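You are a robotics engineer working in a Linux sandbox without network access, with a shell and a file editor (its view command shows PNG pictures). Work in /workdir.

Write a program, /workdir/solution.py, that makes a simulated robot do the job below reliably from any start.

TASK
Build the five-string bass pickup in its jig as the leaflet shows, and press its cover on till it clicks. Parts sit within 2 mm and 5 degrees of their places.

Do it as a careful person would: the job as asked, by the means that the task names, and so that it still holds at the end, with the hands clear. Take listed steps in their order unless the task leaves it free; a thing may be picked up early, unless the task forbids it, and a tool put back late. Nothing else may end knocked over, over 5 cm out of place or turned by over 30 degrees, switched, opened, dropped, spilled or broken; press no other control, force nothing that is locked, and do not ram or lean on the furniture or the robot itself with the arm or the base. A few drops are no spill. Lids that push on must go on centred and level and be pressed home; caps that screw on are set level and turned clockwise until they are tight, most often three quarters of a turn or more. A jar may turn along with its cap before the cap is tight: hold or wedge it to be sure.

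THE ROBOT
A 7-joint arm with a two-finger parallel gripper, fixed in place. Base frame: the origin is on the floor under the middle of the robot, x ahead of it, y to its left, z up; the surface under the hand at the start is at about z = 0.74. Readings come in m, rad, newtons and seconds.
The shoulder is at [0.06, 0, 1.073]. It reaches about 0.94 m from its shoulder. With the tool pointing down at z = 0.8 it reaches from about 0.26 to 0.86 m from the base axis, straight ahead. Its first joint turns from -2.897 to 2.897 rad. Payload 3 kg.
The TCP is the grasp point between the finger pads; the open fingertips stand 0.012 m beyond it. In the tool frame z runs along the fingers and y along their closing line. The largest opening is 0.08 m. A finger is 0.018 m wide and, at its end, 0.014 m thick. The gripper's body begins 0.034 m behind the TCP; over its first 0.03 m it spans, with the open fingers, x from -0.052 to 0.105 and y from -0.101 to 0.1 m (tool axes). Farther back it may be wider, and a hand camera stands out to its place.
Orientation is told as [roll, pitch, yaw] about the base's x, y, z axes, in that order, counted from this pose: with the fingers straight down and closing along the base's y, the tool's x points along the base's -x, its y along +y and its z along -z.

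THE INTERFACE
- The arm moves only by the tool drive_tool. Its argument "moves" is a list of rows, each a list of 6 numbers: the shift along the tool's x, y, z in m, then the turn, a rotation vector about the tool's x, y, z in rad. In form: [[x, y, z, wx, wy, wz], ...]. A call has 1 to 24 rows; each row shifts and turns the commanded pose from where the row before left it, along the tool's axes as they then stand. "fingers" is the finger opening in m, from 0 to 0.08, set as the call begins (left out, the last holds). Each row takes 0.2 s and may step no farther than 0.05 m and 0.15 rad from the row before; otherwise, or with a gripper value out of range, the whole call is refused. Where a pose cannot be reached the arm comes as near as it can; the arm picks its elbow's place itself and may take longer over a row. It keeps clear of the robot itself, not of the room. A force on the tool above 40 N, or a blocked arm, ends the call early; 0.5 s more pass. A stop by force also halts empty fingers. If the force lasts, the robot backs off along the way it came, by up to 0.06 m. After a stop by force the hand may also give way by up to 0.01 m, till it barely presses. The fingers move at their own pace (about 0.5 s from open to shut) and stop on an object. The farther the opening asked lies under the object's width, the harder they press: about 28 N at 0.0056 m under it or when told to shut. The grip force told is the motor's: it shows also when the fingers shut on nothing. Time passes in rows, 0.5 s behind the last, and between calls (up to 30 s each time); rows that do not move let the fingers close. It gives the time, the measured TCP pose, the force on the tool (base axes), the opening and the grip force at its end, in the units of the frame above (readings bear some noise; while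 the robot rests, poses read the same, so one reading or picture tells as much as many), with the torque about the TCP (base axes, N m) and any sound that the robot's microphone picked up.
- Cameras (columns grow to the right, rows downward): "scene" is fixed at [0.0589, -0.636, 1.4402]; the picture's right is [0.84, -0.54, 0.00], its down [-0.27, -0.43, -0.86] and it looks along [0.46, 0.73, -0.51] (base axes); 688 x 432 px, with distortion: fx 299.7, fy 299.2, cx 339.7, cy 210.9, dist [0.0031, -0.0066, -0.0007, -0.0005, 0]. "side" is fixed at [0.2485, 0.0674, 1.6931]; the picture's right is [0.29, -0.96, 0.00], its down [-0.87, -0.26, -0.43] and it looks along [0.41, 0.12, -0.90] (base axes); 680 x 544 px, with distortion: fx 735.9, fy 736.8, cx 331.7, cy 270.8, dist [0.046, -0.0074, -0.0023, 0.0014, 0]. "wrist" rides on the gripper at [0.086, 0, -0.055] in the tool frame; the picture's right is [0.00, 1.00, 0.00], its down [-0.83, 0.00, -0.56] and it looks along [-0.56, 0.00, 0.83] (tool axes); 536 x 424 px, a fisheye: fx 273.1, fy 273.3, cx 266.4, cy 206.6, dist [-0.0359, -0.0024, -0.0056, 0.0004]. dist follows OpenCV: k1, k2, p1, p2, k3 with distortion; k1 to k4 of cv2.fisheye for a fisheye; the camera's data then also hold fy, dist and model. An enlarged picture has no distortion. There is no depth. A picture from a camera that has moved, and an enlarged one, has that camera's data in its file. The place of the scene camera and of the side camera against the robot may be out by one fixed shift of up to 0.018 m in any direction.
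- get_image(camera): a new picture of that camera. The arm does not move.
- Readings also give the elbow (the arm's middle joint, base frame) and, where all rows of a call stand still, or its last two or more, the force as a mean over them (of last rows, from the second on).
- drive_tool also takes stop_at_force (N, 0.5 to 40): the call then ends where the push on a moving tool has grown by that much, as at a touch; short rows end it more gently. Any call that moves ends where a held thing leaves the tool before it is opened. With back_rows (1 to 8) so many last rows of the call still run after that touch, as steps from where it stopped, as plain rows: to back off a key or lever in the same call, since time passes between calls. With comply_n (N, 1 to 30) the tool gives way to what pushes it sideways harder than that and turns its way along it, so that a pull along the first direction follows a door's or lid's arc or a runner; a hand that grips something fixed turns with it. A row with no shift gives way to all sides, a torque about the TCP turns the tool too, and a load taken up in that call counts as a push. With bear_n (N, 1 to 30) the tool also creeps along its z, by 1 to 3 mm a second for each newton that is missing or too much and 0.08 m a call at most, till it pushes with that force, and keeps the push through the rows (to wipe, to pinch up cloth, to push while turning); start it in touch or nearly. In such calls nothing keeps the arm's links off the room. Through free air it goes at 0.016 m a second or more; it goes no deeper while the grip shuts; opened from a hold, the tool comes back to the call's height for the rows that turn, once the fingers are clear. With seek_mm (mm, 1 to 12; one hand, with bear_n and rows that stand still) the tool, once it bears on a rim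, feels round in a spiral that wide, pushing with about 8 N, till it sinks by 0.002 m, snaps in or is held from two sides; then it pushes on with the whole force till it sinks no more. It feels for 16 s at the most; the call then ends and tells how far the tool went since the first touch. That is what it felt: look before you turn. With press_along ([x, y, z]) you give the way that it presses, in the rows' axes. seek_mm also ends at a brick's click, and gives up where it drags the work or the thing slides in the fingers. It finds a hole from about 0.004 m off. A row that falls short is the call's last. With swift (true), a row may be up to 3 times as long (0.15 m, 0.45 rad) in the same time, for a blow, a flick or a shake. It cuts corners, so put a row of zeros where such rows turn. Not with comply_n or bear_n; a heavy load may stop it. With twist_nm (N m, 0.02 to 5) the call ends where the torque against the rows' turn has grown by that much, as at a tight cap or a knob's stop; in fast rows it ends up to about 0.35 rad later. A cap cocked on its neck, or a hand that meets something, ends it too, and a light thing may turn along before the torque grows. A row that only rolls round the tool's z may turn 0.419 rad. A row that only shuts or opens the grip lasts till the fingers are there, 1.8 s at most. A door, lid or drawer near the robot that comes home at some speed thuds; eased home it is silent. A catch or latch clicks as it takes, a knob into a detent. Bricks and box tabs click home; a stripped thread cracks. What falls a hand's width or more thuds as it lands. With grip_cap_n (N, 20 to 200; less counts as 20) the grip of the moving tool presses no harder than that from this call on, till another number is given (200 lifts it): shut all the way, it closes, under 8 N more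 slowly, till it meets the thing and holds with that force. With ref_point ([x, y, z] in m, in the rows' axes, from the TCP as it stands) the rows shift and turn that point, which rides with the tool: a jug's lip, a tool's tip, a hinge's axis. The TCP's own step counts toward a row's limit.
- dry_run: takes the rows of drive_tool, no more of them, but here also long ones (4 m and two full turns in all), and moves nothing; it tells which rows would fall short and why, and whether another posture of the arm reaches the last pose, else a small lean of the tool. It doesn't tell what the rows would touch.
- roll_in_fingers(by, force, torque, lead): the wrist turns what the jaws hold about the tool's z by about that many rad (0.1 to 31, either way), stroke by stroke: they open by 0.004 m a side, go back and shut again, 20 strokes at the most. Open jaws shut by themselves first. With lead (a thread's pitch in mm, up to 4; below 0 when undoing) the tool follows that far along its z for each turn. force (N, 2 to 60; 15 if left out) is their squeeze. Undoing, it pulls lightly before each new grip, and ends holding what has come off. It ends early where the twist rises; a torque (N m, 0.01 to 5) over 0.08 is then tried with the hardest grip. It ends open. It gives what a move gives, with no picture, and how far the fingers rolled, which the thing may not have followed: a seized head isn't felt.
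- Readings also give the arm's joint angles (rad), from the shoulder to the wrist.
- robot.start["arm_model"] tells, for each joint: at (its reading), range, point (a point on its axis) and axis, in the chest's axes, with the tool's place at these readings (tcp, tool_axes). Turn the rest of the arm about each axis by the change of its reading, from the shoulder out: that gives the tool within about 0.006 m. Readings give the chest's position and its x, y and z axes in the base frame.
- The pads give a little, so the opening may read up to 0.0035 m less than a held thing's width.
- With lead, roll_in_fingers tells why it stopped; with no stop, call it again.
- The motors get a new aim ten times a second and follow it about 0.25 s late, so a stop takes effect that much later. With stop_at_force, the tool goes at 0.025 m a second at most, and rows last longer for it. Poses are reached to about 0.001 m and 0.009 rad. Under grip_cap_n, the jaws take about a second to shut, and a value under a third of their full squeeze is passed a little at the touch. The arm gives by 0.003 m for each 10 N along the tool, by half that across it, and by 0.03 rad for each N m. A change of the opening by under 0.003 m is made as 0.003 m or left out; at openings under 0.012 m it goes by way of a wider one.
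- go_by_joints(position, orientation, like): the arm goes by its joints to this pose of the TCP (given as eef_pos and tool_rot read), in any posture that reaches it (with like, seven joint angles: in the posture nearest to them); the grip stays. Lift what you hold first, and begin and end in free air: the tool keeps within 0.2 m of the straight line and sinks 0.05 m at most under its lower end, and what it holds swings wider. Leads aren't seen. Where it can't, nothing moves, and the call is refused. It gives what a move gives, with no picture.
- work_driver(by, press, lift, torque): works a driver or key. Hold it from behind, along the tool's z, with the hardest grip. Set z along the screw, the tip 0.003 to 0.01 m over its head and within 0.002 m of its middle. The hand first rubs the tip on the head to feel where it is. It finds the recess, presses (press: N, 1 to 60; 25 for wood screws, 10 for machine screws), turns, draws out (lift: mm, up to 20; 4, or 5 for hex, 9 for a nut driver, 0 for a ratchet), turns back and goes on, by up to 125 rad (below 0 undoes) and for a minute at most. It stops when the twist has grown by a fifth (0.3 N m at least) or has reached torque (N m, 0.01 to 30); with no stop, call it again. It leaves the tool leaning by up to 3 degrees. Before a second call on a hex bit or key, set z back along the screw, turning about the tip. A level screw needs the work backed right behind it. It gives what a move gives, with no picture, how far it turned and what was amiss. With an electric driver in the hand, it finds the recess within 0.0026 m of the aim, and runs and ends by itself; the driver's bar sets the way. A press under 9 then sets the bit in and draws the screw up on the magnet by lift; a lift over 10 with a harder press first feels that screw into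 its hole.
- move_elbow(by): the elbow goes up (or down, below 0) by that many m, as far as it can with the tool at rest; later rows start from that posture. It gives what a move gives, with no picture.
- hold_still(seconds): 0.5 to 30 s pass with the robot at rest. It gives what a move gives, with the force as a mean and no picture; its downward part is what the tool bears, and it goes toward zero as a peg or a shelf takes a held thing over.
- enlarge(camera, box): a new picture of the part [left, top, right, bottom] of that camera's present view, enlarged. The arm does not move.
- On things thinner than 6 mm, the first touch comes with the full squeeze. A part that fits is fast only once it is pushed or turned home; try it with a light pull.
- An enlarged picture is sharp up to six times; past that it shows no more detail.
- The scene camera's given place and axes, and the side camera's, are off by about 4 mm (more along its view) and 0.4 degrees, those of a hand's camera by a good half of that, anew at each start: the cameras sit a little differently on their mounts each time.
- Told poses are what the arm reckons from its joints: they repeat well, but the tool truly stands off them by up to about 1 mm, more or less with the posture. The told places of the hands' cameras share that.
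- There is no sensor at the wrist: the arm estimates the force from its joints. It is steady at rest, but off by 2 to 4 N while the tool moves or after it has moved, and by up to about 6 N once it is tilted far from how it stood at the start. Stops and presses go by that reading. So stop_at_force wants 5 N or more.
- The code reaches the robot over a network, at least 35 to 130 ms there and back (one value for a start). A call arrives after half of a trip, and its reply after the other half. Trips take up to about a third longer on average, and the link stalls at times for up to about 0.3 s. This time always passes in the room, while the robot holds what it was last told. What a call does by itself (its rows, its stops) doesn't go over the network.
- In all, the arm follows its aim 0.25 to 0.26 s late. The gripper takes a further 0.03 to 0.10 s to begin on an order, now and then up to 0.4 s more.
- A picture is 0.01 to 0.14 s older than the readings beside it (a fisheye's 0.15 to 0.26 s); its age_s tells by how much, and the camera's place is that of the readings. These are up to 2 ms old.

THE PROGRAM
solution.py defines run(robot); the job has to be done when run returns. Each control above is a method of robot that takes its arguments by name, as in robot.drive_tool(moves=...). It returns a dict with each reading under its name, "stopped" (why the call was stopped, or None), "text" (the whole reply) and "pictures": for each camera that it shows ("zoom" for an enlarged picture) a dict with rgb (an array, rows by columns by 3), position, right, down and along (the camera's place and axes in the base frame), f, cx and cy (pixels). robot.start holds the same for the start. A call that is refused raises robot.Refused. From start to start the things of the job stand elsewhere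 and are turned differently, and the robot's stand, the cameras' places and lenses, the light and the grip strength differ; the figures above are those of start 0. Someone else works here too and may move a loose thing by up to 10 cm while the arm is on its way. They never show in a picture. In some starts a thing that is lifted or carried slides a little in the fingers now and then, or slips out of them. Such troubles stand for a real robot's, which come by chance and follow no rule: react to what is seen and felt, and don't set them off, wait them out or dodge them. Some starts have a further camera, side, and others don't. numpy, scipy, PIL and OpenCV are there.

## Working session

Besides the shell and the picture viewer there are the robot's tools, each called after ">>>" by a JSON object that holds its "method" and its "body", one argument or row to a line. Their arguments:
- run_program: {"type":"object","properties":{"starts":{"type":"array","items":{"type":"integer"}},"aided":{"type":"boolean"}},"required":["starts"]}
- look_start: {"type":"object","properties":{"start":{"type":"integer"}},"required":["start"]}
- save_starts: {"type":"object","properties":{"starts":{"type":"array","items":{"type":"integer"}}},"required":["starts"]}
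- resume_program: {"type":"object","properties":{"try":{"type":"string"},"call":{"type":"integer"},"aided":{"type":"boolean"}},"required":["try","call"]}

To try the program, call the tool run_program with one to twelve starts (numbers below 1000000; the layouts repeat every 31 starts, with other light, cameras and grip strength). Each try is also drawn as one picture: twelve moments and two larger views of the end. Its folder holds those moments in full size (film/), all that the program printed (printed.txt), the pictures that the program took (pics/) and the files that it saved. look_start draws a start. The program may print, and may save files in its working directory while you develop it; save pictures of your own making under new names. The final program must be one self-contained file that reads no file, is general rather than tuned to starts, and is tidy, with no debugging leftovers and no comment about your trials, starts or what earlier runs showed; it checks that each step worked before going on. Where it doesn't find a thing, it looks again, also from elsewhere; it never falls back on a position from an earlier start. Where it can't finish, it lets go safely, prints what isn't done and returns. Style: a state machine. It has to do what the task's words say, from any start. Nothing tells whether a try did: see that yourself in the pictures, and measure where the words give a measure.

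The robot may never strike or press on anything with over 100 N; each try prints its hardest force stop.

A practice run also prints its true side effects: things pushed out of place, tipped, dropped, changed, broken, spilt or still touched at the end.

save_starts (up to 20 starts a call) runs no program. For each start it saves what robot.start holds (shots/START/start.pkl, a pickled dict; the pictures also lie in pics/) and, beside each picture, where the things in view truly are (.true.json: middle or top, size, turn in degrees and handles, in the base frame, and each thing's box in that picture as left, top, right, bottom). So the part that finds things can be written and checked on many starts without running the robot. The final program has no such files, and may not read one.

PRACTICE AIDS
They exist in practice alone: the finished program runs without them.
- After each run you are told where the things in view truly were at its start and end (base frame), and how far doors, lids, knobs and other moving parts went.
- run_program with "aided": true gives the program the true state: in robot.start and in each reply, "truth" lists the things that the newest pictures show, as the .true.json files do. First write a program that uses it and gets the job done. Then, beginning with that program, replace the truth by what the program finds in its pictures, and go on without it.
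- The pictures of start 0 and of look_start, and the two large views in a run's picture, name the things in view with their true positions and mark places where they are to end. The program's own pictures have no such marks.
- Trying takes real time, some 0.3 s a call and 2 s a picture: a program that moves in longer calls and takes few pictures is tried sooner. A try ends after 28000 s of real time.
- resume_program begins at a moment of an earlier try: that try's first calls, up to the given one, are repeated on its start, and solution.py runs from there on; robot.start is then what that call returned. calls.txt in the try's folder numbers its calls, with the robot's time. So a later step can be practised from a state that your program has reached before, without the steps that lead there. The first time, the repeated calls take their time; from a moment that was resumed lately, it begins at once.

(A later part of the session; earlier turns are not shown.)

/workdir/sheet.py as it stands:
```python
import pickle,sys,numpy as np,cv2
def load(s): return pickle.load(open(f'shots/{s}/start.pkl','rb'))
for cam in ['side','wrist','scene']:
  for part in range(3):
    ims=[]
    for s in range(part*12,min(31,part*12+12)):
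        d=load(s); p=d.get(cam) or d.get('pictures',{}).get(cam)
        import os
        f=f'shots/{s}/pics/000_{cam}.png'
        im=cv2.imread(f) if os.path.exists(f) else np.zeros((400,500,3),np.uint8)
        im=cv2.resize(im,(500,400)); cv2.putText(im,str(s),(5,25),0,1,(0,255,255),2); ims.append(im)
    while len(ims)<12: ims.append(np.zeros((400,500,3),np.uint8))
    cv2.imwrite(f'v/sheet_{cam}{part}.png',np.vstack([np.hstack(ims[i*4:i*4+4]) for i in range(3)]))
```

View /workdir/runs/055_start335/film.png

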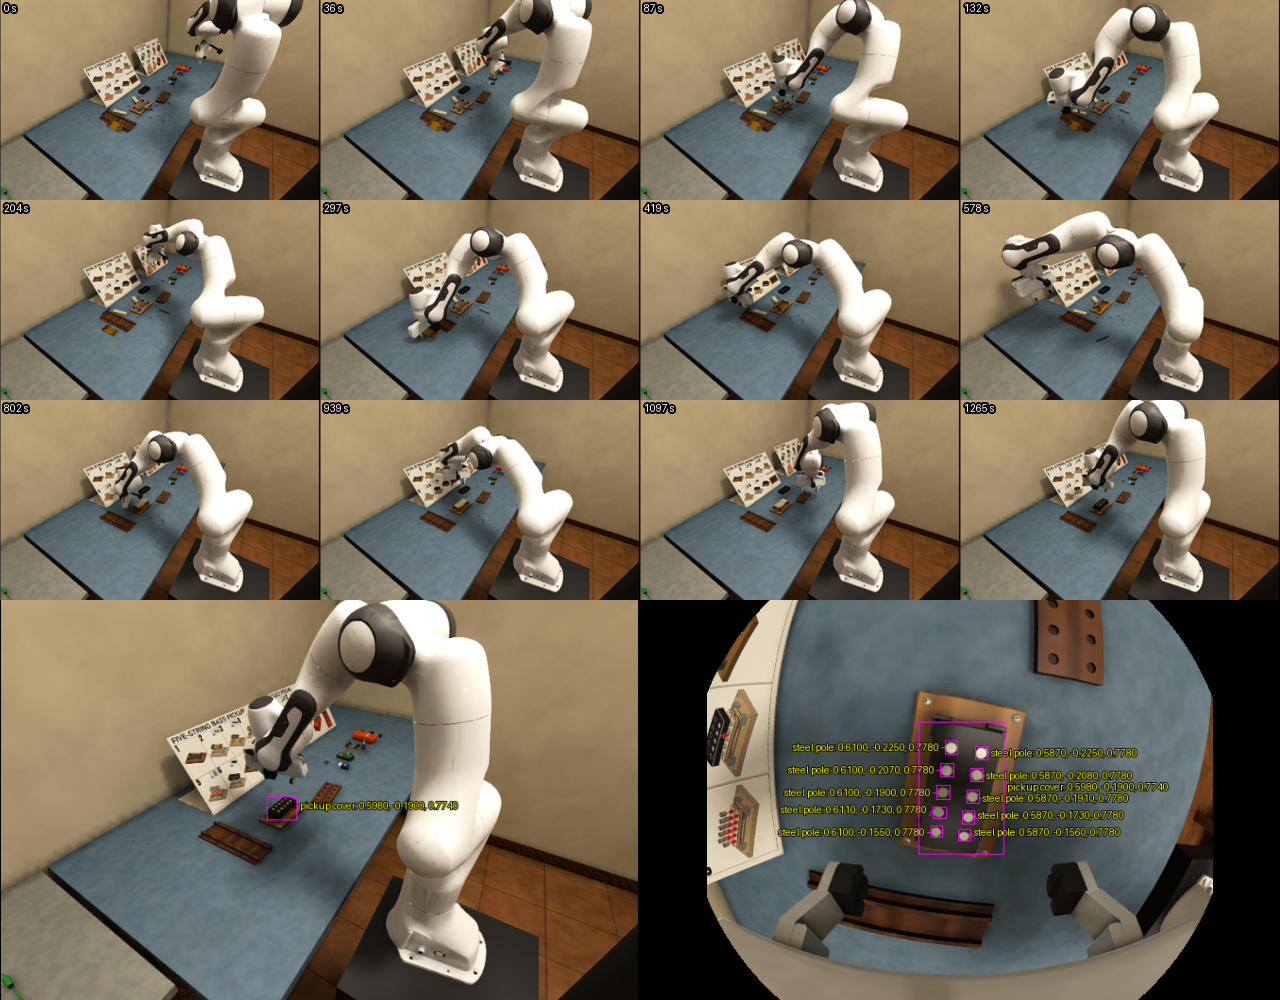

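>>> {"method": "run_program", "body": {
  "starts": [310,313,322,326,333,339]
}}

```text
start 310: the program ran to its end; ended at 986 s after 545 calls; force stops 0; side effects: none; picture: runs/056_start310/film.png
truly, at the start (base frame, m): brass baseplate middle [0.736, 0.428, 0.748], turned -11.0 degrees; bar magnet middle [0.535, 0.255, 0.743], turned 5.0 degrees; pickup coil middle [0.7, 0.083, 0.746], turned 46.0 degrees; bar magnet middle [0.515, 0.42, 0.756], turned 103.0 degrees; pickup coil middle [0.717, 0.233, 0.746], turned -118.0 degrees; steel pole middle [0.644, -0.03, 0.748], turned -106.0 degrees; steel pole middle [0.491, 0.173, 0.748], turned 35.0 degrees; steel pole middle [0.663, 0.26, 0.748], turned 84.0 degrees; steel pole middle [0.778, 0.134, 0.748], turned 90.0 degrees; steel pole middle [0.762, -0.067, 0.748], turned 155.0 degrees; steel pole middle [0.646, -0.124, 0.748], turned 119.0 degrees; steel pole middle [0.775, -0.098, 0.748], turned 48.0 degrees; steel pole middle [0.653, 0.005, 0.748], turned 134.0 degrees; steel pole middle [0.468, -0.053, 0.748], turned -170.0 degrees; steel pole middle [0.637, -0.082, 0.748], turned -170.0 degrees; pickup cover middle [0.49, 0.095, 0.75], turned -87.0 degrees
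truly, at the end (base frame, m): brass baseplate middle [0.598, 0.16, 0.77], turned -90.0 degrees; bar magnet middle [0.61, 0.16, 0.767], turned 90.0 degrees; pickup coil middle [0.61, 0.16, 0.776], turned 90.0 degrees; bar magnet middle [0.587, 0.161, 0.767], turned 90.0 degrees; pickup coil middle [0.586, 0.16, 0.776], turned -90.0 degrees; steel pole middle [0.61, 0.125, 0.778], turned -90.0 degrees; steel pole middle [0.61, 0.196, 0.778], turned 34.0 degrees; steel pole middle [0.61, 0.178, 0.778], turned 69.0 degrees; steel pole middle [0.61, 0.143, 0.778], turned 149.0 degrees; steel pole middle [0.587, 0.16, 0.778], turned 142.0 degrees; steel pole middle [0.586, 0.142, 0.778], turned 135.0 degrees; steel pole middle [0.587, 0.125, 0.778], turned 79.0 degrees; steel pole middle [0.61, 0.161, 0.778], turned 148.0 degrees; steel pole middle [0.587, 0.178, 0.778], turned -155.0 degrees; steel pole middle [0.587, 0.195, 0.778], turned -146.0 degrees; pickup cover middle [0.598, 0.16, 0.774], turned -90.0 degrees
The pickup is built and its cover has clicked home.

start 313: the program ran to its end; ended at 821 s after 485 calls; force stops 0; side effects: none; picture: runs/056_start313/film.png
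truly, at the start (base frame, m): brass baseplate middle [0.241, 0.569, 0.756], turned -64.0 degrees; bar magnet middle [0.528, 0.268, 0.743], turned 164.0 degrees; pickup coil middle [0.668, 0.346, 0.746], turned -88.0 degrees; bar magnet middle [0.741, 0.421, 0.743], turned -141.0 degrees; pickup coil middle [0.595, 0.485, 0.746], turned -139.0 degrees; steel pole middle [0.543, 0.53, 0.748], turned 21.0 degrees; steel pole middle [0.451, 0.242, 0.748], turned 70.0 degrees; steel pole middle [0.701, 0.281, 0.748], turned -67.0 degrees; steel pole middle [0.68, 0.431, 0.748], turned 159.0 degrees; steel pole middle [0.767, 0.274, 0.748], turned -36.0 degrees; steel pole middle [0.591, 0.206, 0.748], turned -166.0 degrees; steel pole middle [0.358, 0.28, 0.748], turned 108.0 degrees; steel pole middle [0.457, 0.506, 0.748], turned -160.0 degrees; steel pole middle [0.453, 0.334, 0.748], turned -153.0 degrees; steel pole middle [0.43, 0.468, 0.748], turned 115.0 degrees; pickup cover middle [0.624, 0.083, 0.75], turned -48.0 degrees
truly, at the end (base frame, m): brass baseplate middle [0.522, 0.395, 0.77], turned -45.0 degrees; bar magnet middle [0.531, 0.403, 0.767], turned 135.0 degrees; pickup coil middle [0.514, 0.387, 0.776], turned -45.0 degrees; bar magnet middle [0.514, 0.386, 0.767], turned -45.0 degrees; pickup coil middle [0.531, 0.403, 0.776], turned -45.0 degrees; steel pole middle [0.543, 0.391, 0.778], turned 36.0 degrees; steel pole middle [0.49, 0.412, 0.778], turned 83.0 degrees; steel pole middle [0.527, 0.375, 0.778], turned -53.0 degrees; steel pole middle [0.556, 0.379, 0.778], turned -171.0 degrees; steel pole middle [0.539, 0.362, 0.778], turned -6.0 degrees; steel pole middle [0.514, 0.387, 0.778], turned -136.0 degrees; steel pole middle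 [0.502, 0.399, 0.778], turned 106.0 degrees; steel pole middle [0.531, 0.403, 0.778], turned -145.0 degrees; steel pole middle [0.506, 0.428, 0.778], turned -151.0 degrees; steel pole middle [0.519, 0.415, 0.778], turned 131.0 degrees; pickup cover middle [0.522, 0.395, 0.774], turned -45.0 degrees
The pickup is built and its cover has clicked home.

start 322: the program ran to its end; ended at 1099 s after 653 calls; force stops 0; side effects: none; picture: runs/056_start322/film.png
truly, at the start (base frame, m): brass baseplate middle [0.371, 0.569, 0.763], turned -45.0 degrees; bar magnet middle [0.554, 0.699, 0.743], turned 141.0 degrees; pickup coil middle [0.446, 0.484, 0.76], turned -124.0 degrees; bar magnet middle [0.579, 0.542, 0.743], turned 124.0 degrees; pickup coil middle [0.346, 0.68, 0.746], turned -138.0 degrees; steel pole middle [0.624, 0.188, 0.748], turned 116.0 degrees; steel pole middle [0.308, 0.4, 0.748], turned -153.0 degrees; steel pole middle [0.578, 0.592, 0.748], turned -46.0 degrees; steel pole middle [0.334, 0.46, 0.748], turned 146.0 degrees; steel pole middle [0.517, 0.248, 0.748], turned -151.0 degrees; steel pole middle [0.495, 0.564, 0.748], turned 133.0 degrees; steel pole middle [0.644, 0.413, 0.748], turned -132.0 degrees; steel pole middle [0.448, 0.405, 0.748], turned -41.0 degrees; steel pole middle [0.571, 0.385, 0.748], turned -99.0 degrees; steel pole middle [0.672, 0.51, 0.748], turned 131.0 degrees; pickup cover middle [0.532, 0.18, 0.75], turned -127.0 degrees
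truly, at the end (base frame, m): brass baseplate middle [0.522, 0.465, 0.77], turned -45.0 degrees; bar magnet middle [0.514, 0.458, 0.767], turned 135.0 degrees; pickup coil middle [0.531, 0.474, 0.776], turned -45.0 degrees; bar magnet middle [0.531, 0.474, 0.767], turned 135.0 degrees; pickup coil middle [0.514, 0.457, 0.776], turned -45.0 degrees; steel pole middle [0.539, 0.432, 0.778], turned 147.0 degrees; steel pole middle [0.527, 0.445, 0.778], turned -169.0 degrees; steel pole middle [0.555, 0.449, 0.778], turned -39.0 degrees; steel pole middle [0.502, 0.47, 0.778], turned 126.0 degrees; steel pole middle [0.514, 0.457, 0.778], turned -151.0 degrees; steel pole middle [0.53, 0.474, 0.778], turned 141.0 degrees; steel pole middle [0.543, 0.461, 0.778], turned -104.0 degrees; steel pole middle [0.518, 0.486, 0.778], turned -9.0 degrees; steel pole middle [0.506, 0.499, 0.778], turned -128.0 degrees; steel pole middle [0.489, 0.482, 0.778], turned 124.0 degrees; pickup cover middle [0.522, 0.465, 0.774], turned -45.0 degrees
The pickup is built and its cover has clicked home.

start 326: the program ran to its end; ended at 1233 s after 707 calls; force stops 0; side effects: none; picture: runs/056_start326/film.png
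truly, at the start (base frame, m): brass baseplate middle [0.086, 0.461, 0.756], turned 106.0 degrees; bar magnet middle [0.058, 0.572, 0.752], turned 2.0 degrees; pickup coil middle [0.033, 0.636, 0.749], turned -170.0 degrees; bar magnet middle [0.255, 0.523, 0.743], turned 12.0 degrees; pickup coil middle [0.356, 0.715, 0.746], turned 17.0 degrees; steel pole middle [0.391, 0.519, 0.748], turned 149.0 degrees; steel pole middle [0.444, 0.642, 0.748], turned 168.0 degrees; steel pole middle [0.342, 0.503, 0.748], turned 121.0 degrees; steel pole middle [0.457, 0.715, 0.748], turned -40.0 degrees; steel pole middle [0.456, 0.582, 0.748], turned -133.0 degrees; steel pole middle [0.211, 0.637, 0.748], turned 95.0 degrees; steel pole middle [0.649, 0.582, 0.748], turned 76.0 degrees; steel pole middle [0.354, 0.468, 0.748], turned 87.0 degrees; steel pole middle [0.281, 0.484, 0.748], turned -97.0 degrees; steel pole middle [0.49, 0.519, 0.748], turned 171.0 degrees; pickup cover middle [0.598, 0.674, 0.75], turned 124.0 degrees
truly, at the end (base frame, m): brass baseplate middle [0.34, 0.598, 0.77], turned -180.0 degrees; bar magnet middle [0.34, 0.587, 0.767], turned 0.0 degrees; pickup coil middle [0.34, 0.587, 0.776], turned -180.0 degrees; bar magnet middle [0.34, 0.61, 0.767], turned 0.0 degrees; pickup coil middle [0.34, 0.61, 0.776], turned 0.0 degrees; steel pole middle [0.305, 0.61, 0.778], turned 165.0 degrees; steel pole middle [0.34, 0.61, 0.778], turned -132.0 degrees; steel pole middle [0.323, 0.61, 0.778], turned 171.0 degrees; steel pole middle [0.341, 0.587, 0.778], turned 21.0 degrees; steel pole middle [0.358, 0.61, 0.778], turned -88.0 degrees; steel pole middle [0.323, 0.586, 0.778], turned 110.0 degrees; steel pole middle [0.376, 0.587, 0.778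], turned 151.0 degrees; steel pole middle [0.306, 0.586, 0.778], turned 89.0 degrees; steel pole middle [0.376, 0.61, 0.778], turned -52.0 degrees; steel pole middle [0.358, 0.587, 0.778], turned -160.0 degrees; pickup cover middle [0.34, 0.598, 0.774], turned 180.0 degrees
The pickup is built and its cover has clicked home.

start 333: the program ran to its end; ended at 1060 s after 624 calls; force stops 0; side effects: none; picture: runs/056_start333/film.png
truly, at the start (base frame, m): brass baseplate middle [0.422, 0.49, 0.758], turned 139.0 degrees; bar magnet middle [0.349, 0.41, 0.743], turned -164.0 degrees; pickup coil middle [0.621, 0.482, 0.746], turned -124.0 degrees; bar magnet middle [0.648, 0.256, 0.757], turned -105.0 degrees; pickup coil middle [0.504, 0.627, 0.746], turned 64.0 degrees; steel pole middle [0.361, 0.303, 0.748], turned 143.0 degrees; steel pole middle [0.686, 0.346, 0.748], turned -103.0 degrees; steel pole middle [0.692, 0.401, 0.748], turned -55.0 degrees; steel pole middle [0.716, 0.305, 0.748], turned -82.0 degrees; steel pole middle [0.827, 0.249, 0.748], turned 127.0 degrees; steel pole middle [0.735, 0.37, 0.748], turned -46.0 degrees; steel pole middle [0.78, 0.304, 0.748], turned 88.0 degrees; steel pole middle [0.547, 0.224, 0.748], turned 175.0 degrees; steel pole middle [0.515, 0.281, 0.748], turned 141.0 degrees; steel pole middle [0.795, 0.364, 0.748], turned -25.0 degrees; pickup cover middle [0.459, 0.168, 0.75], turned -58.0 degrees
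truly, at the end (base frame, m): brass baseplate middle [0.593, 0.324, 0.77], turned 135.0 degrees; bar magnet middle [0.585, 0.316, 0.767], turned -45.0 degrees; pickup coil middle [0.602, 0.332, 0.776], turned -45.0 degrees; bar magnet middle [0.602, 0.332, 0.767], turned -45.0 degrees; pickup coil middle [0.585, 0.316, 0.776], turned 135.0 degrees; steel pole middle [0.597, 0.304, 0.778], turned 127.0 degrees; steel pole middle [0.589, 0.345, 0.778], turned -56.0 degrees; steel pole middle [0.626, 0.308, 0.778], turned -23.0 degrees; steel pole middle [0.614, 0.32, 0.778], turned -53.0 degrees; steel pole middle [0.61, 0.291, 0.778], turned 169.0 degrees; steel pole middle [0.561, 0.341, 0.778], turned -41.0 degrees; steel pole middle [0.573, 0.328, 0.778], turned 103.0 degrees; steel pole middle [0.601, 0.332, 0.778], turned -155.0 degrees; steel pole middle [0.577, 0.357, 0.778], turned 142.0 degrees; steel pole middle [0.586, 0.316, 0.778], turned 36.0 degrees; pickup cover middle [0.593, 0.324, 0.774], turned -45.0 degrees
The pickup is built and its cover has clicked home.

start 339: the program ran to its end; ended at 2872 s after 1846 calls; force stops 0; side effects: none; picture: runs/056_start339/film.png
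truly, at the start (base frame, m): brass baseplate middle [0.255, 0.555, 0.756], turned -90.0 degrees; bar magnet middle [-0.144, 0.595, 0.752], turned 118.0 degrees; pickup coil middle [0.112, 0.773, 0.746], turned 102.0 degrees; bar magnet middle [0.164, 0.521, 0.743], turned 108.0 degrees; pickup coil middle [-0.186, 0.74, 0.746], turned -119.0 degrees; steel pole middle [0.109, 0.519, 0.748], turned 156.0 degrees; steel pole middle [0.159, 0.724, 0.748], turned 66.0 degrees; steel pole middle [0.212, 0.783, 0.748], turned -15.0 degrees; steel pole middle [0.181, 0.591, 0.748], turned 67.0 degrees; steel pole middle [0.19, 0.737, 0.748], turned -73.0 degrees; steel pole middle [0.023, 0.669, 0.748], turned -107.0 degrees; steel pole middle [-0.028, 0.569, 0.748], turned 163.0 degrees; steel pole middle [0.294, 0.701, 0.748], turned 164.0 degrees; steel pole middle [0.22, 0.712, 0.748], turned -137.0 degrees; steel pole middle [0.11, 0.558, 0.748], turned -136.0 degrees; pickup cover middle [0.48, 0.682, 0.75], turned 71.0 degrees
truly, at the end (base frame, m): brass baseplate middle [0.141, 0.648, 0.77], turned 0.0 degrees; bar magnet middle [0.141, 0.636, 0.767], turned 180.0 degrees; pickup coil middle [0.141, 0.659, 0.776], turned 180.0 degrees; bar magnet middle [0.141, 0.659, 0.767], turned 180.0 degrees; pickup coil middle [0.141, 0.636, 0.776], turned -180.0 degrees; steel pole middle [0.106, 0.636, 0.778], turned 155.0 degrees; steel pole middle [0.106, 0.659, 0.778], turned 60.0 degrees; steel pole middle [0.124, 0.636, 0.778], turned 0.0 degrees; steel pole middle [0.942, 0.322, 0.745], turned 162.0 degrees; steel pole middle [0.141, 0.659, 0.778], turned -44.0 degrees; steel pole middle [0.176, 0.659, 0.778], turned -91.0 degrees; steel pole middle [0.158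, 0.636, 0.778], turned 147.0 degrees; steel pole middle [0.141, 0.636, 0.778], turned 178.0 degrees; steel pole middle [0.159, 0.659, 0.778], turned -91.0 degrees; steel pole middle [0.123, 0.659, 0.778], turned -123.0 degrees; pickup cover middle [0.48, 0.682, 0.75], turned 71.0 degrees
Not done: 1 x pole not fitted, 1 x cover not fitted, the cover has not clicked
Last trouble: the pole is not where it was seen
```

```bash
cd /workdir && ls runs/056_start339 | head; cat dev/sheet.py; cat dev/t_pics.py; grep -n -i "thud\|leaves\|left the\|slip" runs/056_start339/calls.txt | head -20; head -5 runs/056_start339/calls.txt | cut -c1-300
```

```text
calls.txt
film
film.png
pics
printed.txt
solution.py
"""python dev/sheet.py rundir n n n -> v/a.png (zoom pics by call number)"""
import sys,cv2,numpy as np
d=sys.argv[1]; ims=[]
for n in sys.argv[2:]:
    im=cv2.imread(f'{d}/pics/{int(n):03d}_zoom.png'); s=420/max(im.shape[:2]); im=cv2.resize(im,None,fx=s,fy=s,interpolation=cv2.INTER_AREA)
    im=np.clip(255*(im/255.)**0.75,0,255).astype(np.uint8)
    cv2.putText(im,n,(5,20),0,0.7,(0,255,255),2); ims.append(im)
H=max(i.shape[0] for i in ims); W=max(i.shape[1] for i in ims); c=min(len(ims),3)
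out=np.zeros((H*-(-len(ims)//c),W*c,3),np.uint8)
for k,i in enumerate(ims): out[k//c*H:k//c*H+i.shape[0],k%c*W:k%c*W+i.shape[1]]=i
cv2.imwrite('v/a.png',out)
"""offline views from a run's pics/"""
exec(open('lib.py').read()); exec(open('dev/tools.py').read())
import sys,glob,json,os,re
def pics_of(d):
    fs=sorted(glob.glob(d+'/pics/*_zoom.json'),key=lambda f:int(os.path.basename(f).split('_')[0]))
    return fs
def pic(f):
    p=json.load(open(f)); p['rgb']=cv2.imread(f.replace('.json','.png'))[...,::-1].copy(); return p
class E: pass
def eye_of(d):
    e=E(); e.told_mount=pose([0.086,0,-0.055],np.array([[0,1,0],[-0.83,0,-0.56],[-0.56,0,0.83]]).T)
    return e
if __name__=='__main__':
    d=sys.argv[1]
    for f in pics_of(d)[int(sys.argv[2]):int(sys.argv[3]) or None]:
        p=json.load(open(f)); pos=np.array(p['position']); al=np.array(p['along']); hit=pos+al*(0.745-pos[2])/al[2]
        print(os.path.basename(f),pos,'hit',hit[:2]*1e3,p['f'])
1 2.0 s drive_tool
2 2.0 s enlarge
3 4.7 s drive_tool
4 4.7 s enlarge
5 7.4 s drive_tool
```

View /workdir/runs/056_start339/film.png

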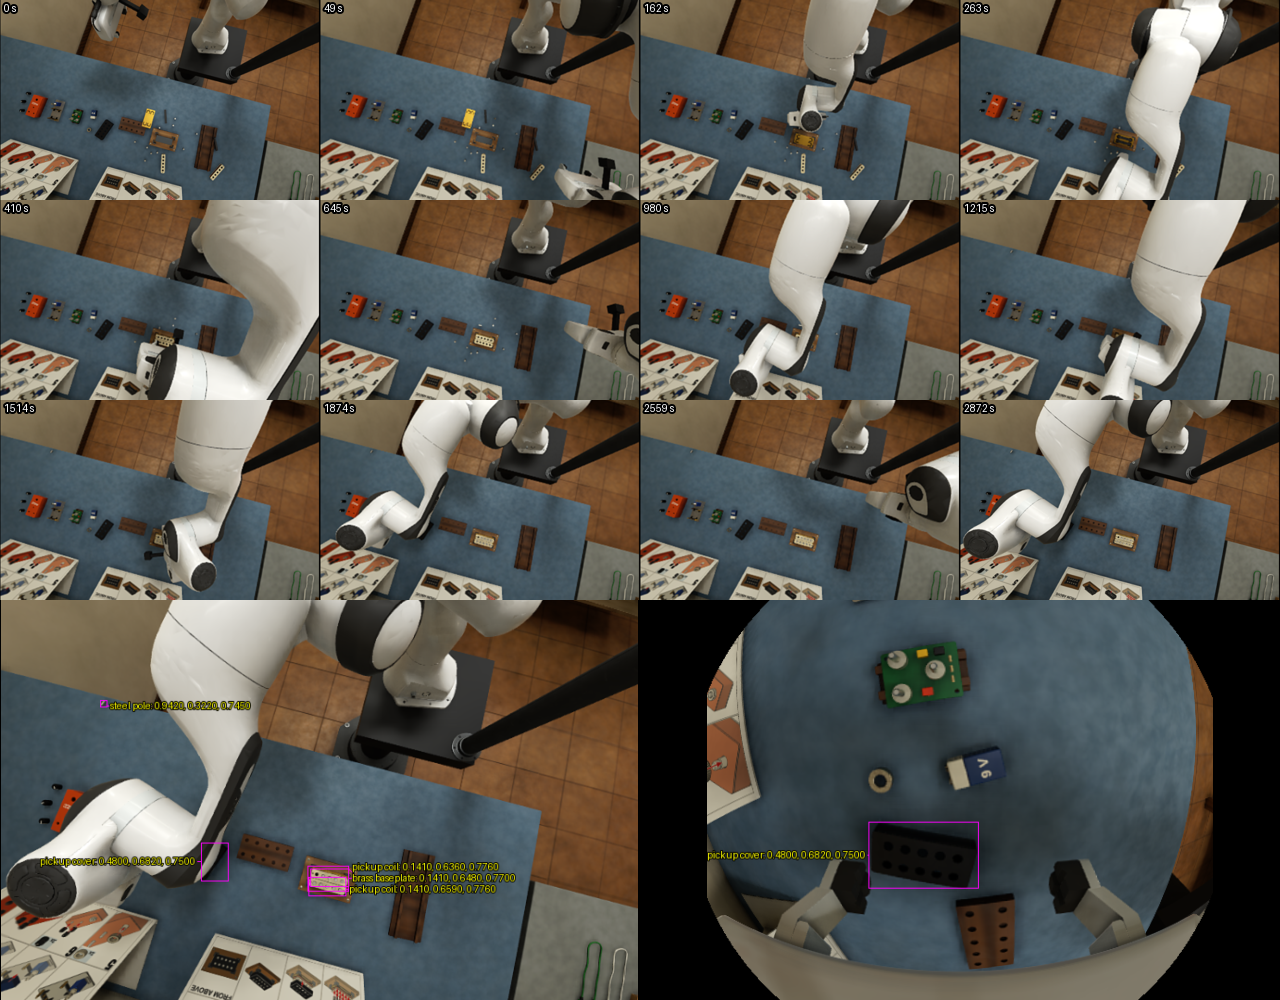

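```bash
cd /workdir && awk '$2>400 && $2<1000' runs/056_start339/calls.txt | awk '{printf "%s:%s:%s ", $1,$2,substr($4,1,1)}' | fold -w 200; echo; python dev/t_pics.py runs/056_start339 60 175 | cut -c1-110 | awk '{print}' | head -120
```

```text
237:400.1:d 238:400.2:e 239:402.1:d 240:402.2:e 241:404.1:d 242:404.2:e 243:405.9:d 244:406.0:e 245:407.9:d 246:408.0:e 247:409.9:d 248:410.0:e 249:411.9:d 250:411.9:e 251:413.9:d 252:414.0:e 253:415.
7:d 254:415.8:e 255:417.7:d 256:417.8:e 257:419.7:d 258:419.7:e 259:421.7:d 260:421.7:e 261:423.7:d 262:423.7:e 263:425.1:d 264:427.5:d 265:428.8:d 266:428.9:e 267:430.2:d 268:434.4:d 269:435.7:d 270:
435.8:e 271:450.4:d 272:454.7:d 273:456.1:d 274:456.1:e 275:457.8:d 276:463.1:d 277:464.2:d 278:465.8:d 279:465.8:e 280:470.1:d 281:471.2:d 282:472.6:d 283:474.0:m 284:479.4:d 285:480.1:d 286:481.4:d 
287:481.5:e 288:483.4:d 289:483.5:e 290:485.4:d 291:485.5:e 292:487.4:d 293:487.5:e 294:489.4:d 295:489.5:e 296:491.2:d 297:491.3:e 298:493.2:d 299:493.3:e 300:495.2:d 301:495.3:e 302:497.2:d 303:497.
2:e 304:499.2:d 305:499.2:e 306:501.0:d 307:501.0:e 308:503.0:d 309:503.0:e 310:505.0:d 311:505.0:e 312:507.0:d 313:507.0:e 314:509.0:d 315:509.0:e 316:510.6:d 317:512.9:d 318:514.2:d 319:514.3:e 320:
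515.6:d 321:519.8:d 322:521.1:d 323:521.2:e 324:534.6:d 325:538.9:d 326:540.2:d 327:540.3:e 328:542.0:d 329:543.6:d 330:545.1:d 331:545.2:e 332:549.7:d 333:551.0:d 334:552.4:d 335:555.7:d 336:557.0:d 
337:557.1:e 338:559.0:d 339:559.1:e 340:561.0:d 341:561.1:e 342:563.0:d 343:563.1:e 344:565.0:d 345:565.1:e 346:566.8:d 347:566.9:e 348:568.8:d 349:568.9:e 350:570.8:d 351:570.8:e 352:572.8:d 353:572.
8:e 354:574.8:d 355:574.8:e 356:576.6:d 357:576.6:e 358:578.6:d 359:578.6:e 360:580.6:d 361:580.6:e 362:582.6:d 363:582.6:e 364:584.6:d 365:584.7:e 366:586.2:d 367:588.5:d 368:589.9:d 369:589.9:e 370:
591.3:d 371:595.5:d 372:596.8:d 373:596.8:e 374:611.1:d 375:615.4:d 376:616.8:d 377:616.8:e 378:618.4:d 379:623.8:d 380:625.1:d 381:626.6:d 382:626.7:e 383:631.5:d 384:632.8:d 385:634.1:d 386:635.5:d 
387:636.6:d 388:637.7:d 389:639.0:d 390:640.5:d 391:645.3:d 392:646.6:d 393:646.6:e 394:648.6:d 395:648.6:e 396:650.6:d 397:650.6:e 398:652.6:d 399:652.6:e 400:654.6:d 401:654.6:e 402:656.4:d 403:656.
4:e 404:658.4:d 405:658.4:e 406:660.4:d 407:660.4:e 408:662.4:d 409:662.4:e 410:664.3:d 411:664.4:e 412:666.1:d 413:666.2:e 414:668.1:d 415:668.2:e 416:670.1:d 417:670.2:e 418:672.1:d 419:672.2:e 420:
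674.1:d 421:674.1:e 422:675.5:d 423:677.9:d 424:679.2:d 425:679.2:e 426:680.6:d 427:684.8:d 428:686.1:d 429:686.1:e 430:700.4:d 431:704.5:d 432:705.9:d 433:705.9:e 434:707.6:d 435:710.1:d 436:711.7:d 
437:711.7:e 438:716.5:d 439:717.8:d 440:719.1:d 441:720.5:d 442:721.8:d 443:723.2:d 444:723.2:e 445:724.9:d 446:724.9:e 447:726.4:d 448:727.7:d 449:731.9:d 450:733.0:d 451:734.4:d 452:736.1:d 453:737.
7:d 454:740.0:d 455:741.4:d 456:741.4:e 457:743.1:d 458:745.4:d 459:747.0:d 460:747.0:e 461:752.0:d 462:753.3:d 463:754.7:d 464:756.0:d 465:757.4:d 466:758.7:d 467:758.7:e 468:760.3:d 469:760.3:e 470:
761.7:d 471:763.1:d 472:767.2:d 473:768.4:d 474:770.1:d 475:771.9:d 476:773.5:d 477:776.4:d 478:777.8:d 479:777.8:e 480:779.4:d 481:781.5:d 482:783.1:d 483:783.1:e 484:787.9:d 485:789.2:d 486:790.6:d 
487:791.9:d 488:793.5:d 489:794.8:d 490:794.9:e 491:796.3:d 492:796.3:e 493:797.8:d 494:799.1:d 495:800.4:d 496:804.5:d 497:805.6:d 498:806.9:d 499:808.7:d 500:810.3:d 501:813.2:d 502:814.6:d 503:814.
6:e 504:816.2:d 505:818.2:d 506:819.7:d 507:819.8:e 508:820.9:d 509:825.9:d 510:827.2:d 511:828.6:d 512:829.9:d 513:831.2:d 514:833.2:d 515:834.5:d 516:834.6:e 517:836.0:d 518:836.0:e 519:837.5:d 520:
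841.2:d 521:842.3:d 522:843.7:d 523:845.4:d 524:847.0:d 525:849.6:d 526:850.9:d 527:850.9:e 528:852.7:d 529:854.9:d 530:856.4:d 531:856.5:e 532:857.6:d 533:862.4:d 534:863.7:d 535:865.0:d 536:866.4:d 
537:868.9:d 538:871.2:d 539:871.2:e 540:873.2:d 541:873.2:e 542:874.6:d 543:876.0:d 544:877.3:d 545:878.6:d 546:880.0:d 547:884.0:d 548:885.2:d 549:886.5:d 550:888.3:d 551:889.8:d 552:892.6:d 553:893.
9:d 554:894.0:e 555:895.6:d 556:898.0:d 557:899.5:d 558:899.5:e 559:904.5:d 560:905.9:d 561:907.2:d 562:908.5:d 563:909.9:d 564:911.2:d 565:911.3:e 566:912.7:d 567:912.7:e 568:914.2:d 569:917.4:d 570:
918.6:d 571:919.9:d 572:921.6:d 573:923.3:d 574:925.8:d 575:927.2:d 576:927.2:e 577:929.0:d 578:931.3:d 579:932.9:d 580:932.9:e 581:937.7:d 582:939.0:d 583:940.4:d 584:941.7:d 585:943.7:d 586:945.2:d 
587:945.2:e 588:947.0:d 589:947.0:e 590:948.6:d 591:950.0:d 592:953.6:d 593:954.7:d 594:955.9:d 595:957.6:d 596:959.3:d 597:962.1:d 598:963.4:d 599:963.4:e 600:965.1:d 601:967.4:d 602:969.0:d 603:969.
0:e 604:970.2:d 605:974.9:d 606:976.3:d 607:977.6:d 608:979.0:d 609:980.3:d 610:982.4:d 611:984.0:d 612:984.1:e 613:985.8:d 614:985.9:e 615:987.6:d 616:991.0:d 617:992.1:d 618:993.2:d 619:995.0:d 620:
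996.8:d 621:998.9:d 
275_zoom.json [0.3  0.39 1.07] hit [300.93 484.55] 549.7
277_zoom.json [0.46 0.39 1.07] hit [460.3  485.03] 549.7
279_zoom.json [0.46 0.5  1.05] hit [461.13 641.93] 549.7
281_zoom.json [0.3  0.55 1.07] hit [300.22 644.35] 549.7
284_zoom.json [0.14 0.55 1.07] hit [142.07 645.9 ] 549.7
286_zoom.json [-0.02  0.55  1.07] hit [-19.63 644.11] 549.7
288_zoom.json [-0.18  0.55  1.07] hit [-178.3   645.36] 549.7
290_zoom.json [-0.18  0.6   1.02] hit [-178.07  789.7 ] 549.7
292_zoom.json [-0.02  0.65  1.05] hit [-19.14 794.41] 549.7
294_zoom.json [0.14 0.65 1.05] hit [140.53 794.85] 549.7
296_zoom.json [0.3  0.6  1.02] hit [302.81 791.71] 549.7
298_zoom.json [0.46 0.56 0.99] hit [460.33 790.89] 549.7
302_zoom.json [0.11 0.59 0.95] hit [141.61 651.2 ] 498.2
307_zoom.json [0.2  0.67 0.95] hit [138.08 646.52] 525.2
311_zoom.json [0.15 0.53 0.94] hit [181.64 589.59] 1797.9
317_zoom.json [0.18 0.68 0.84] hit [182.45 614.9 ] 1733.8
325_zoom.json [-0.18  0.39  1.07] hit [-180.54  485.44] 549.7
328_zoom.json [-0.02  0.39  1.07] hit [-17.85 485.19] 549.7
330_zoom.json [0.14 0.39 1.07] hit [142.61 483.8 ] 549.7
332_zoom.json [0.3  0.39 1.07] hit [300.73 485.37] 549.7
334_zoom.json [0.46 0.39 1.07] hit [461.07 483.49] 549.7
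336_zoom.json [0.46 0.5  1.05] hit [462.54 642.88] 549.7
338_zoom.json [0.3  0.55 1.07] hit [300.8  645.14] 549.7
340_zoom.json [0.14 0.55 1.07] hit [140.02 644.63] 549.7
342_zoom.json [-0.02  0.55  1.07] hit [-19.03 644.93] 549.7
344_zoom.json [-0.18  0.55  1.07] hit [-177.66  643.51] 549.7
346_zoom.json [-0.18  0.6   1.02] hit [-179.34  793.34] 549.7
348_zoom.json [-0.02  0.65  1.05] hit [-17.69 795.21] 549.7
350_zoom.json [0.14 0.65 1.05] hit [140.19 793.51] 549.7
352_zoom.json [0.3  0.6  1.02] hit [301.3  791.59] 549.7
355_zoom.json [0.46 0.56 0.99] hit [460.04 791.92] 549.7
359_zoom.json [0.11 0.59 0.95] hit [141.52 649.93] 501.5
363_zoom.json [0.2  0.67 0.95] hit [138.79 646.63] 525.9
368_zoom.json [0.15 0.53 0.94] hit [181.77 590.61] 1800.9
372_zoom.json [0.18 0.5  0.82] hit [181.33 567.62] 1747.9
378_zoom.json [-0.18  0.39  1.07] hit [-178.83  485.02] 549.7
380_zoom.json [-0.02  0.39  1.07] hit [-18.77 484.63] 549.7
382_zoom.json [0.14 0.39 1.07] hit [141.51 485.29] 549.7
384_zoom.json [0.3  0.39 1.07] hit [302.24 484.12] 549.7
386_zoom.json [0.46 0.39 1.07] hit [460.73 483.42] 549.7
388_zoom.json [0.46 0.5  1.05] hit [461.6  641.84] 549.7
391_zoom.json [0.3  0.55 1.07] hit [300.29 644.41] 549.7
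393_zoom.json [0.14 0.55 1.07] hit [141.33 644.67] 549.7
395_zoom.json [-0.02  0.55  1.07] hit [-18.56 644.12] 549.7
397_zoom.json [-0.18  0.55  1.07] hit [-178.26  644.26] 549.7
399_zoom.json [-0.18  0.61  1.02] hit [-178.9  793.8] 549.7
401_zoom.json [-0.02  0.65  1.05] hit [-19.33 793.83] 549.7
403_zoom.json [0.14 0.65 1.05] hit [141.47 793.21] 549.7
405_zoom.json [0.3  0.6  1.02] hit [302.28 793.2 ] 549.7
407_zoom.json [0.46 0.56 0.99] hit [459.84 789.82] 549.7
411_zoom.json [0.11 0.59 0.95] hit [142.57 650.57] 504.1
415_zoom.json [0.2  0.67 0.95] hit [139.53 646.01] 524.4
420_zoom.json [0.15 0.53 0.94] hit [181.67 590.49] 1797.9
425_zoom.json [0.18 0.67 0.85] hit [182.14 616.81] 1719.8
437_zoom.json [-0.18  0.39  1.07] hit [-179.84  483.94] 549.7
439_zoom.json [-0.02  0.39  1.07] hit [-18.09 484.07] 549.7
441_zoom.json [0.14 0.39 1.07] hit [141.71 484.98] 549.7
443_zoom.json [0.3  0.39 1.07] hit [301.1  484.93] 549.7
445_zoom.json [0.46 0.39 1.07] hit [460.43 484.62] 549.7
447_zoom.json [0.46 0.5  1.05] hit [460.33 642.3 ] 549.7
449_zoom.json [0.3  0.55 1.07] hit [300.9 644.5] 549.7
451_zoom.json [0.14 0.55 1.07] hit [141.2  643.52] 549.7
453_zoom.json [-0.02  0.55  1.07] hit [-18.73 643.81] 549.7
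455_zoom.json [-0.18  0.55  1.07] hit [-178.53  644.78] 549.7
457_zoom.json [-0.18  0.61  1.02] hit [-177.7   791.89] 549.7
459_zoom.json [-0.02  0.65  1.05] hit [-19.4  792.84] 549.7
461_zoom.json [0.14 0.65 1.05] hit [141.13 794.27] 549.7
463_zoom.json [0.3  0.6  1.02] hit [301.84 792.56] 549.7
465_zoom.json [0.46 0.56 0.99] hit [461.8  790.39] 549.7
469_zoom.json [0.11 0.59 0.95] hit [141.   651.15] 500.8
474_zoom.json [0.2  0.67 0.95] hit [139.65 646.34] 524.4
478_zoom.json [0.13 0.66 0.94] hit [160.08 723.75] 1797.9
482_zoom.json [0.22 0.66 0.83] hit [175.51 707.02] 1739.4
490_zoom.json [0.17 0.6  0.87] hit [107.08 658.03] 312.4
492_zoom.json [0.17 0.6  0.86] hit [110.67 655.48] 306.8
502_zoom.json [0.08 0.5  0.94] hit [110.13 558.52] 1800.9
506_zoom.json [0.17 0.5  0.84] hit [127.27 541.4 ] 1742.3
514_zoom.json [0.2  0.62 0.87] hit [123.99 658.69] 381.8
516_zoom.json [0.2  0.62 0.86] hit [130.06 654.86] 387.3
526_zoom.json [0.16 0.68 0.94] hit [191.14 736.05] 1797.9
530_zoom.json [0.23 0.66 0.84] hit [203.28 715.45] 1733.8
538_zoom.json [0.21 0.62 0.87] hit [142.41 659.32] 486.5
540_zoom.json [0.21 0.62 0.86] hit [146.39 656.  ] 491.6
551_zoom.json [0.18 0.66 0.94] hit [221.06 712.21] 1797.9
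555_zoom.json [0.24 0.63 0.84] hit [227.61 689.64] 1739.4
564_zoom.json [0.23 0.62 0.87] hit [158.55 659.65] 572.1
566_zoom.json [0.23 0.61 0.86] hit [164.44 655.86] 548.3
576_zoom.json [0.   0.6  0.94] hit [ 23.18 668.51] 1800.9
580_zoom.json [0.08 0.61 0.84] hit [ 40.95 651.35] 1733.8
588_zoom.json [0.26 0.64 0.87] hit [177.59 659.13] 713.1
590_zoom.json [0.25 0.62 0.86] hit [181.79 656.22] 593.7
604_zoom.json [0.08 0.46 0.94] hit [109.85 518.49] 1797.9
608_zoom.json [0.17 0.46 0.83] hit [126.99 501.56] 1736.6
615_zoom.json [0.17 0.58 0.87] hit [106.49 634.83] 384.7
617_zoom.json [0.17 0.58 0.86] hit [110.57 631.21] 359.4
626_zoom.json [0.15 0.68 0.91] hit [213.26 783.77] 1800.9
631_zoom.json [0.26 0.7  0.82] hit [223.16 762.19] 1747.9
638_zoom.json [0.19 0.57 0.86] hit [117.28 641.67] 421.7
640_zoom.json [0.19 0.57 0.85] hit [121.08 638.42] 408.0
650_zoom.json [0.25 0.65 0.94] hit [293.9  700.37] 1800.9
654_zoom.json [0.34 0.63 0.84] hit [305.23 680.36] 1742.3
664_zoom.json [0.2  0.58 0.87] hit [142.04 634.54] 486.7
666_zoom.json [0.2  0.57 0.86] hit [144.75 632.33] 464.3
675_zoom.json [-0.04  0.5   0.94] hit [-27.74 569.5 ] 1797.9
679_zoom.json [0.05 0.53 0.84] hit [ -7.6  556.54] 1742.3
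686_zoom.json [0.22 0.57 0.87] hit [158.73 634.08] 510.9
688_zoom.json [0.22 0.58 0.86] hit [163.42 631.74] 489.6
699_zoom.json [0.15 0.52 0.93] hit [181.64 576.75] 1797.9
703_zoom.json [0.19 0.49 0.83] hit [185.15 549.06] 1717.1
717_zoom.json [0.17 0.41 0.93] hit [215.44 467.46] 1797.9
721_zoom.json [0.22 0.47 0.87] hit [242.93 484.73] 1674.1
732_zoom.json [-0.18  0.39  1.07] hit [-178.23  483.24] 549.7
734_zoom.json [-0.02  0.39  1.07] hit [-18.97 484.9 ] 549.7
736_zoom.json [0.14 0.39 1.07] hit [141.17 484.46] 549.7
738_zoom.json [0.3  0.39 1.07] hit [301.3  482.92] 549.7
```

```bash
cd /workdir && python dev/t_pics.py runs/056_start339 44 60 | cut -c1-110; python dev/sheet.py runs/056_start339 311 317 368 372 420 425 699 703 717 721 
```

```text
190_zoom.json [0.13 0.69 0.83] hit [118.36 746.94] 635.2
199_zoom.json [0.23 0.66 0.86] hit [150.42 659.74] 452.7
201_zoom.json [0.23 0.66 0.85] hit [155.03 659.35] 458.4
211_zoom.json [0.11 0.59 0.95] hit [142.02 649.8 ] 499.9
216_zoom.json [0.2  0.67 0.95] hit [139.39 646.59] 528.8
220_zoom.json [-0.25  0.71  0.94] hit [-184.72  741.12] 974.3
226_zoom.json [-0.14  0.81  0.83] hit [-171.81  762.28] 632.2
235_zoom.json [0.23 0.64 0.86] hit [145.41 635.86] 467.6
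238_zoom.json [0.23 0.64 0.86] hit [151.93 635.26] 473.9
249_zoom.json [0.11 0.59 0.95] hit [141.91 650.96] 503.9
254_zoom.json [0.2  0.67 0.95] hit [138.11 647.01] 525.2
258_zoom.json [0.15 0.53 0.94] hit [182.58 591.83] 1797.9
262_zoom.json [0.18 0.5  0.83] hit [181.72 566.46] 1733.8
269_zoom.json [-0.18  0.39  1.07] hit [-178.56  483.51] 549.7
271_zoom.json [-0.02  0.39  1.07] hit [-18.36 485.32] 549.7
273_zoom.json [0.14 0.39 1.07] hit [141.74 484.27] 549.7
```

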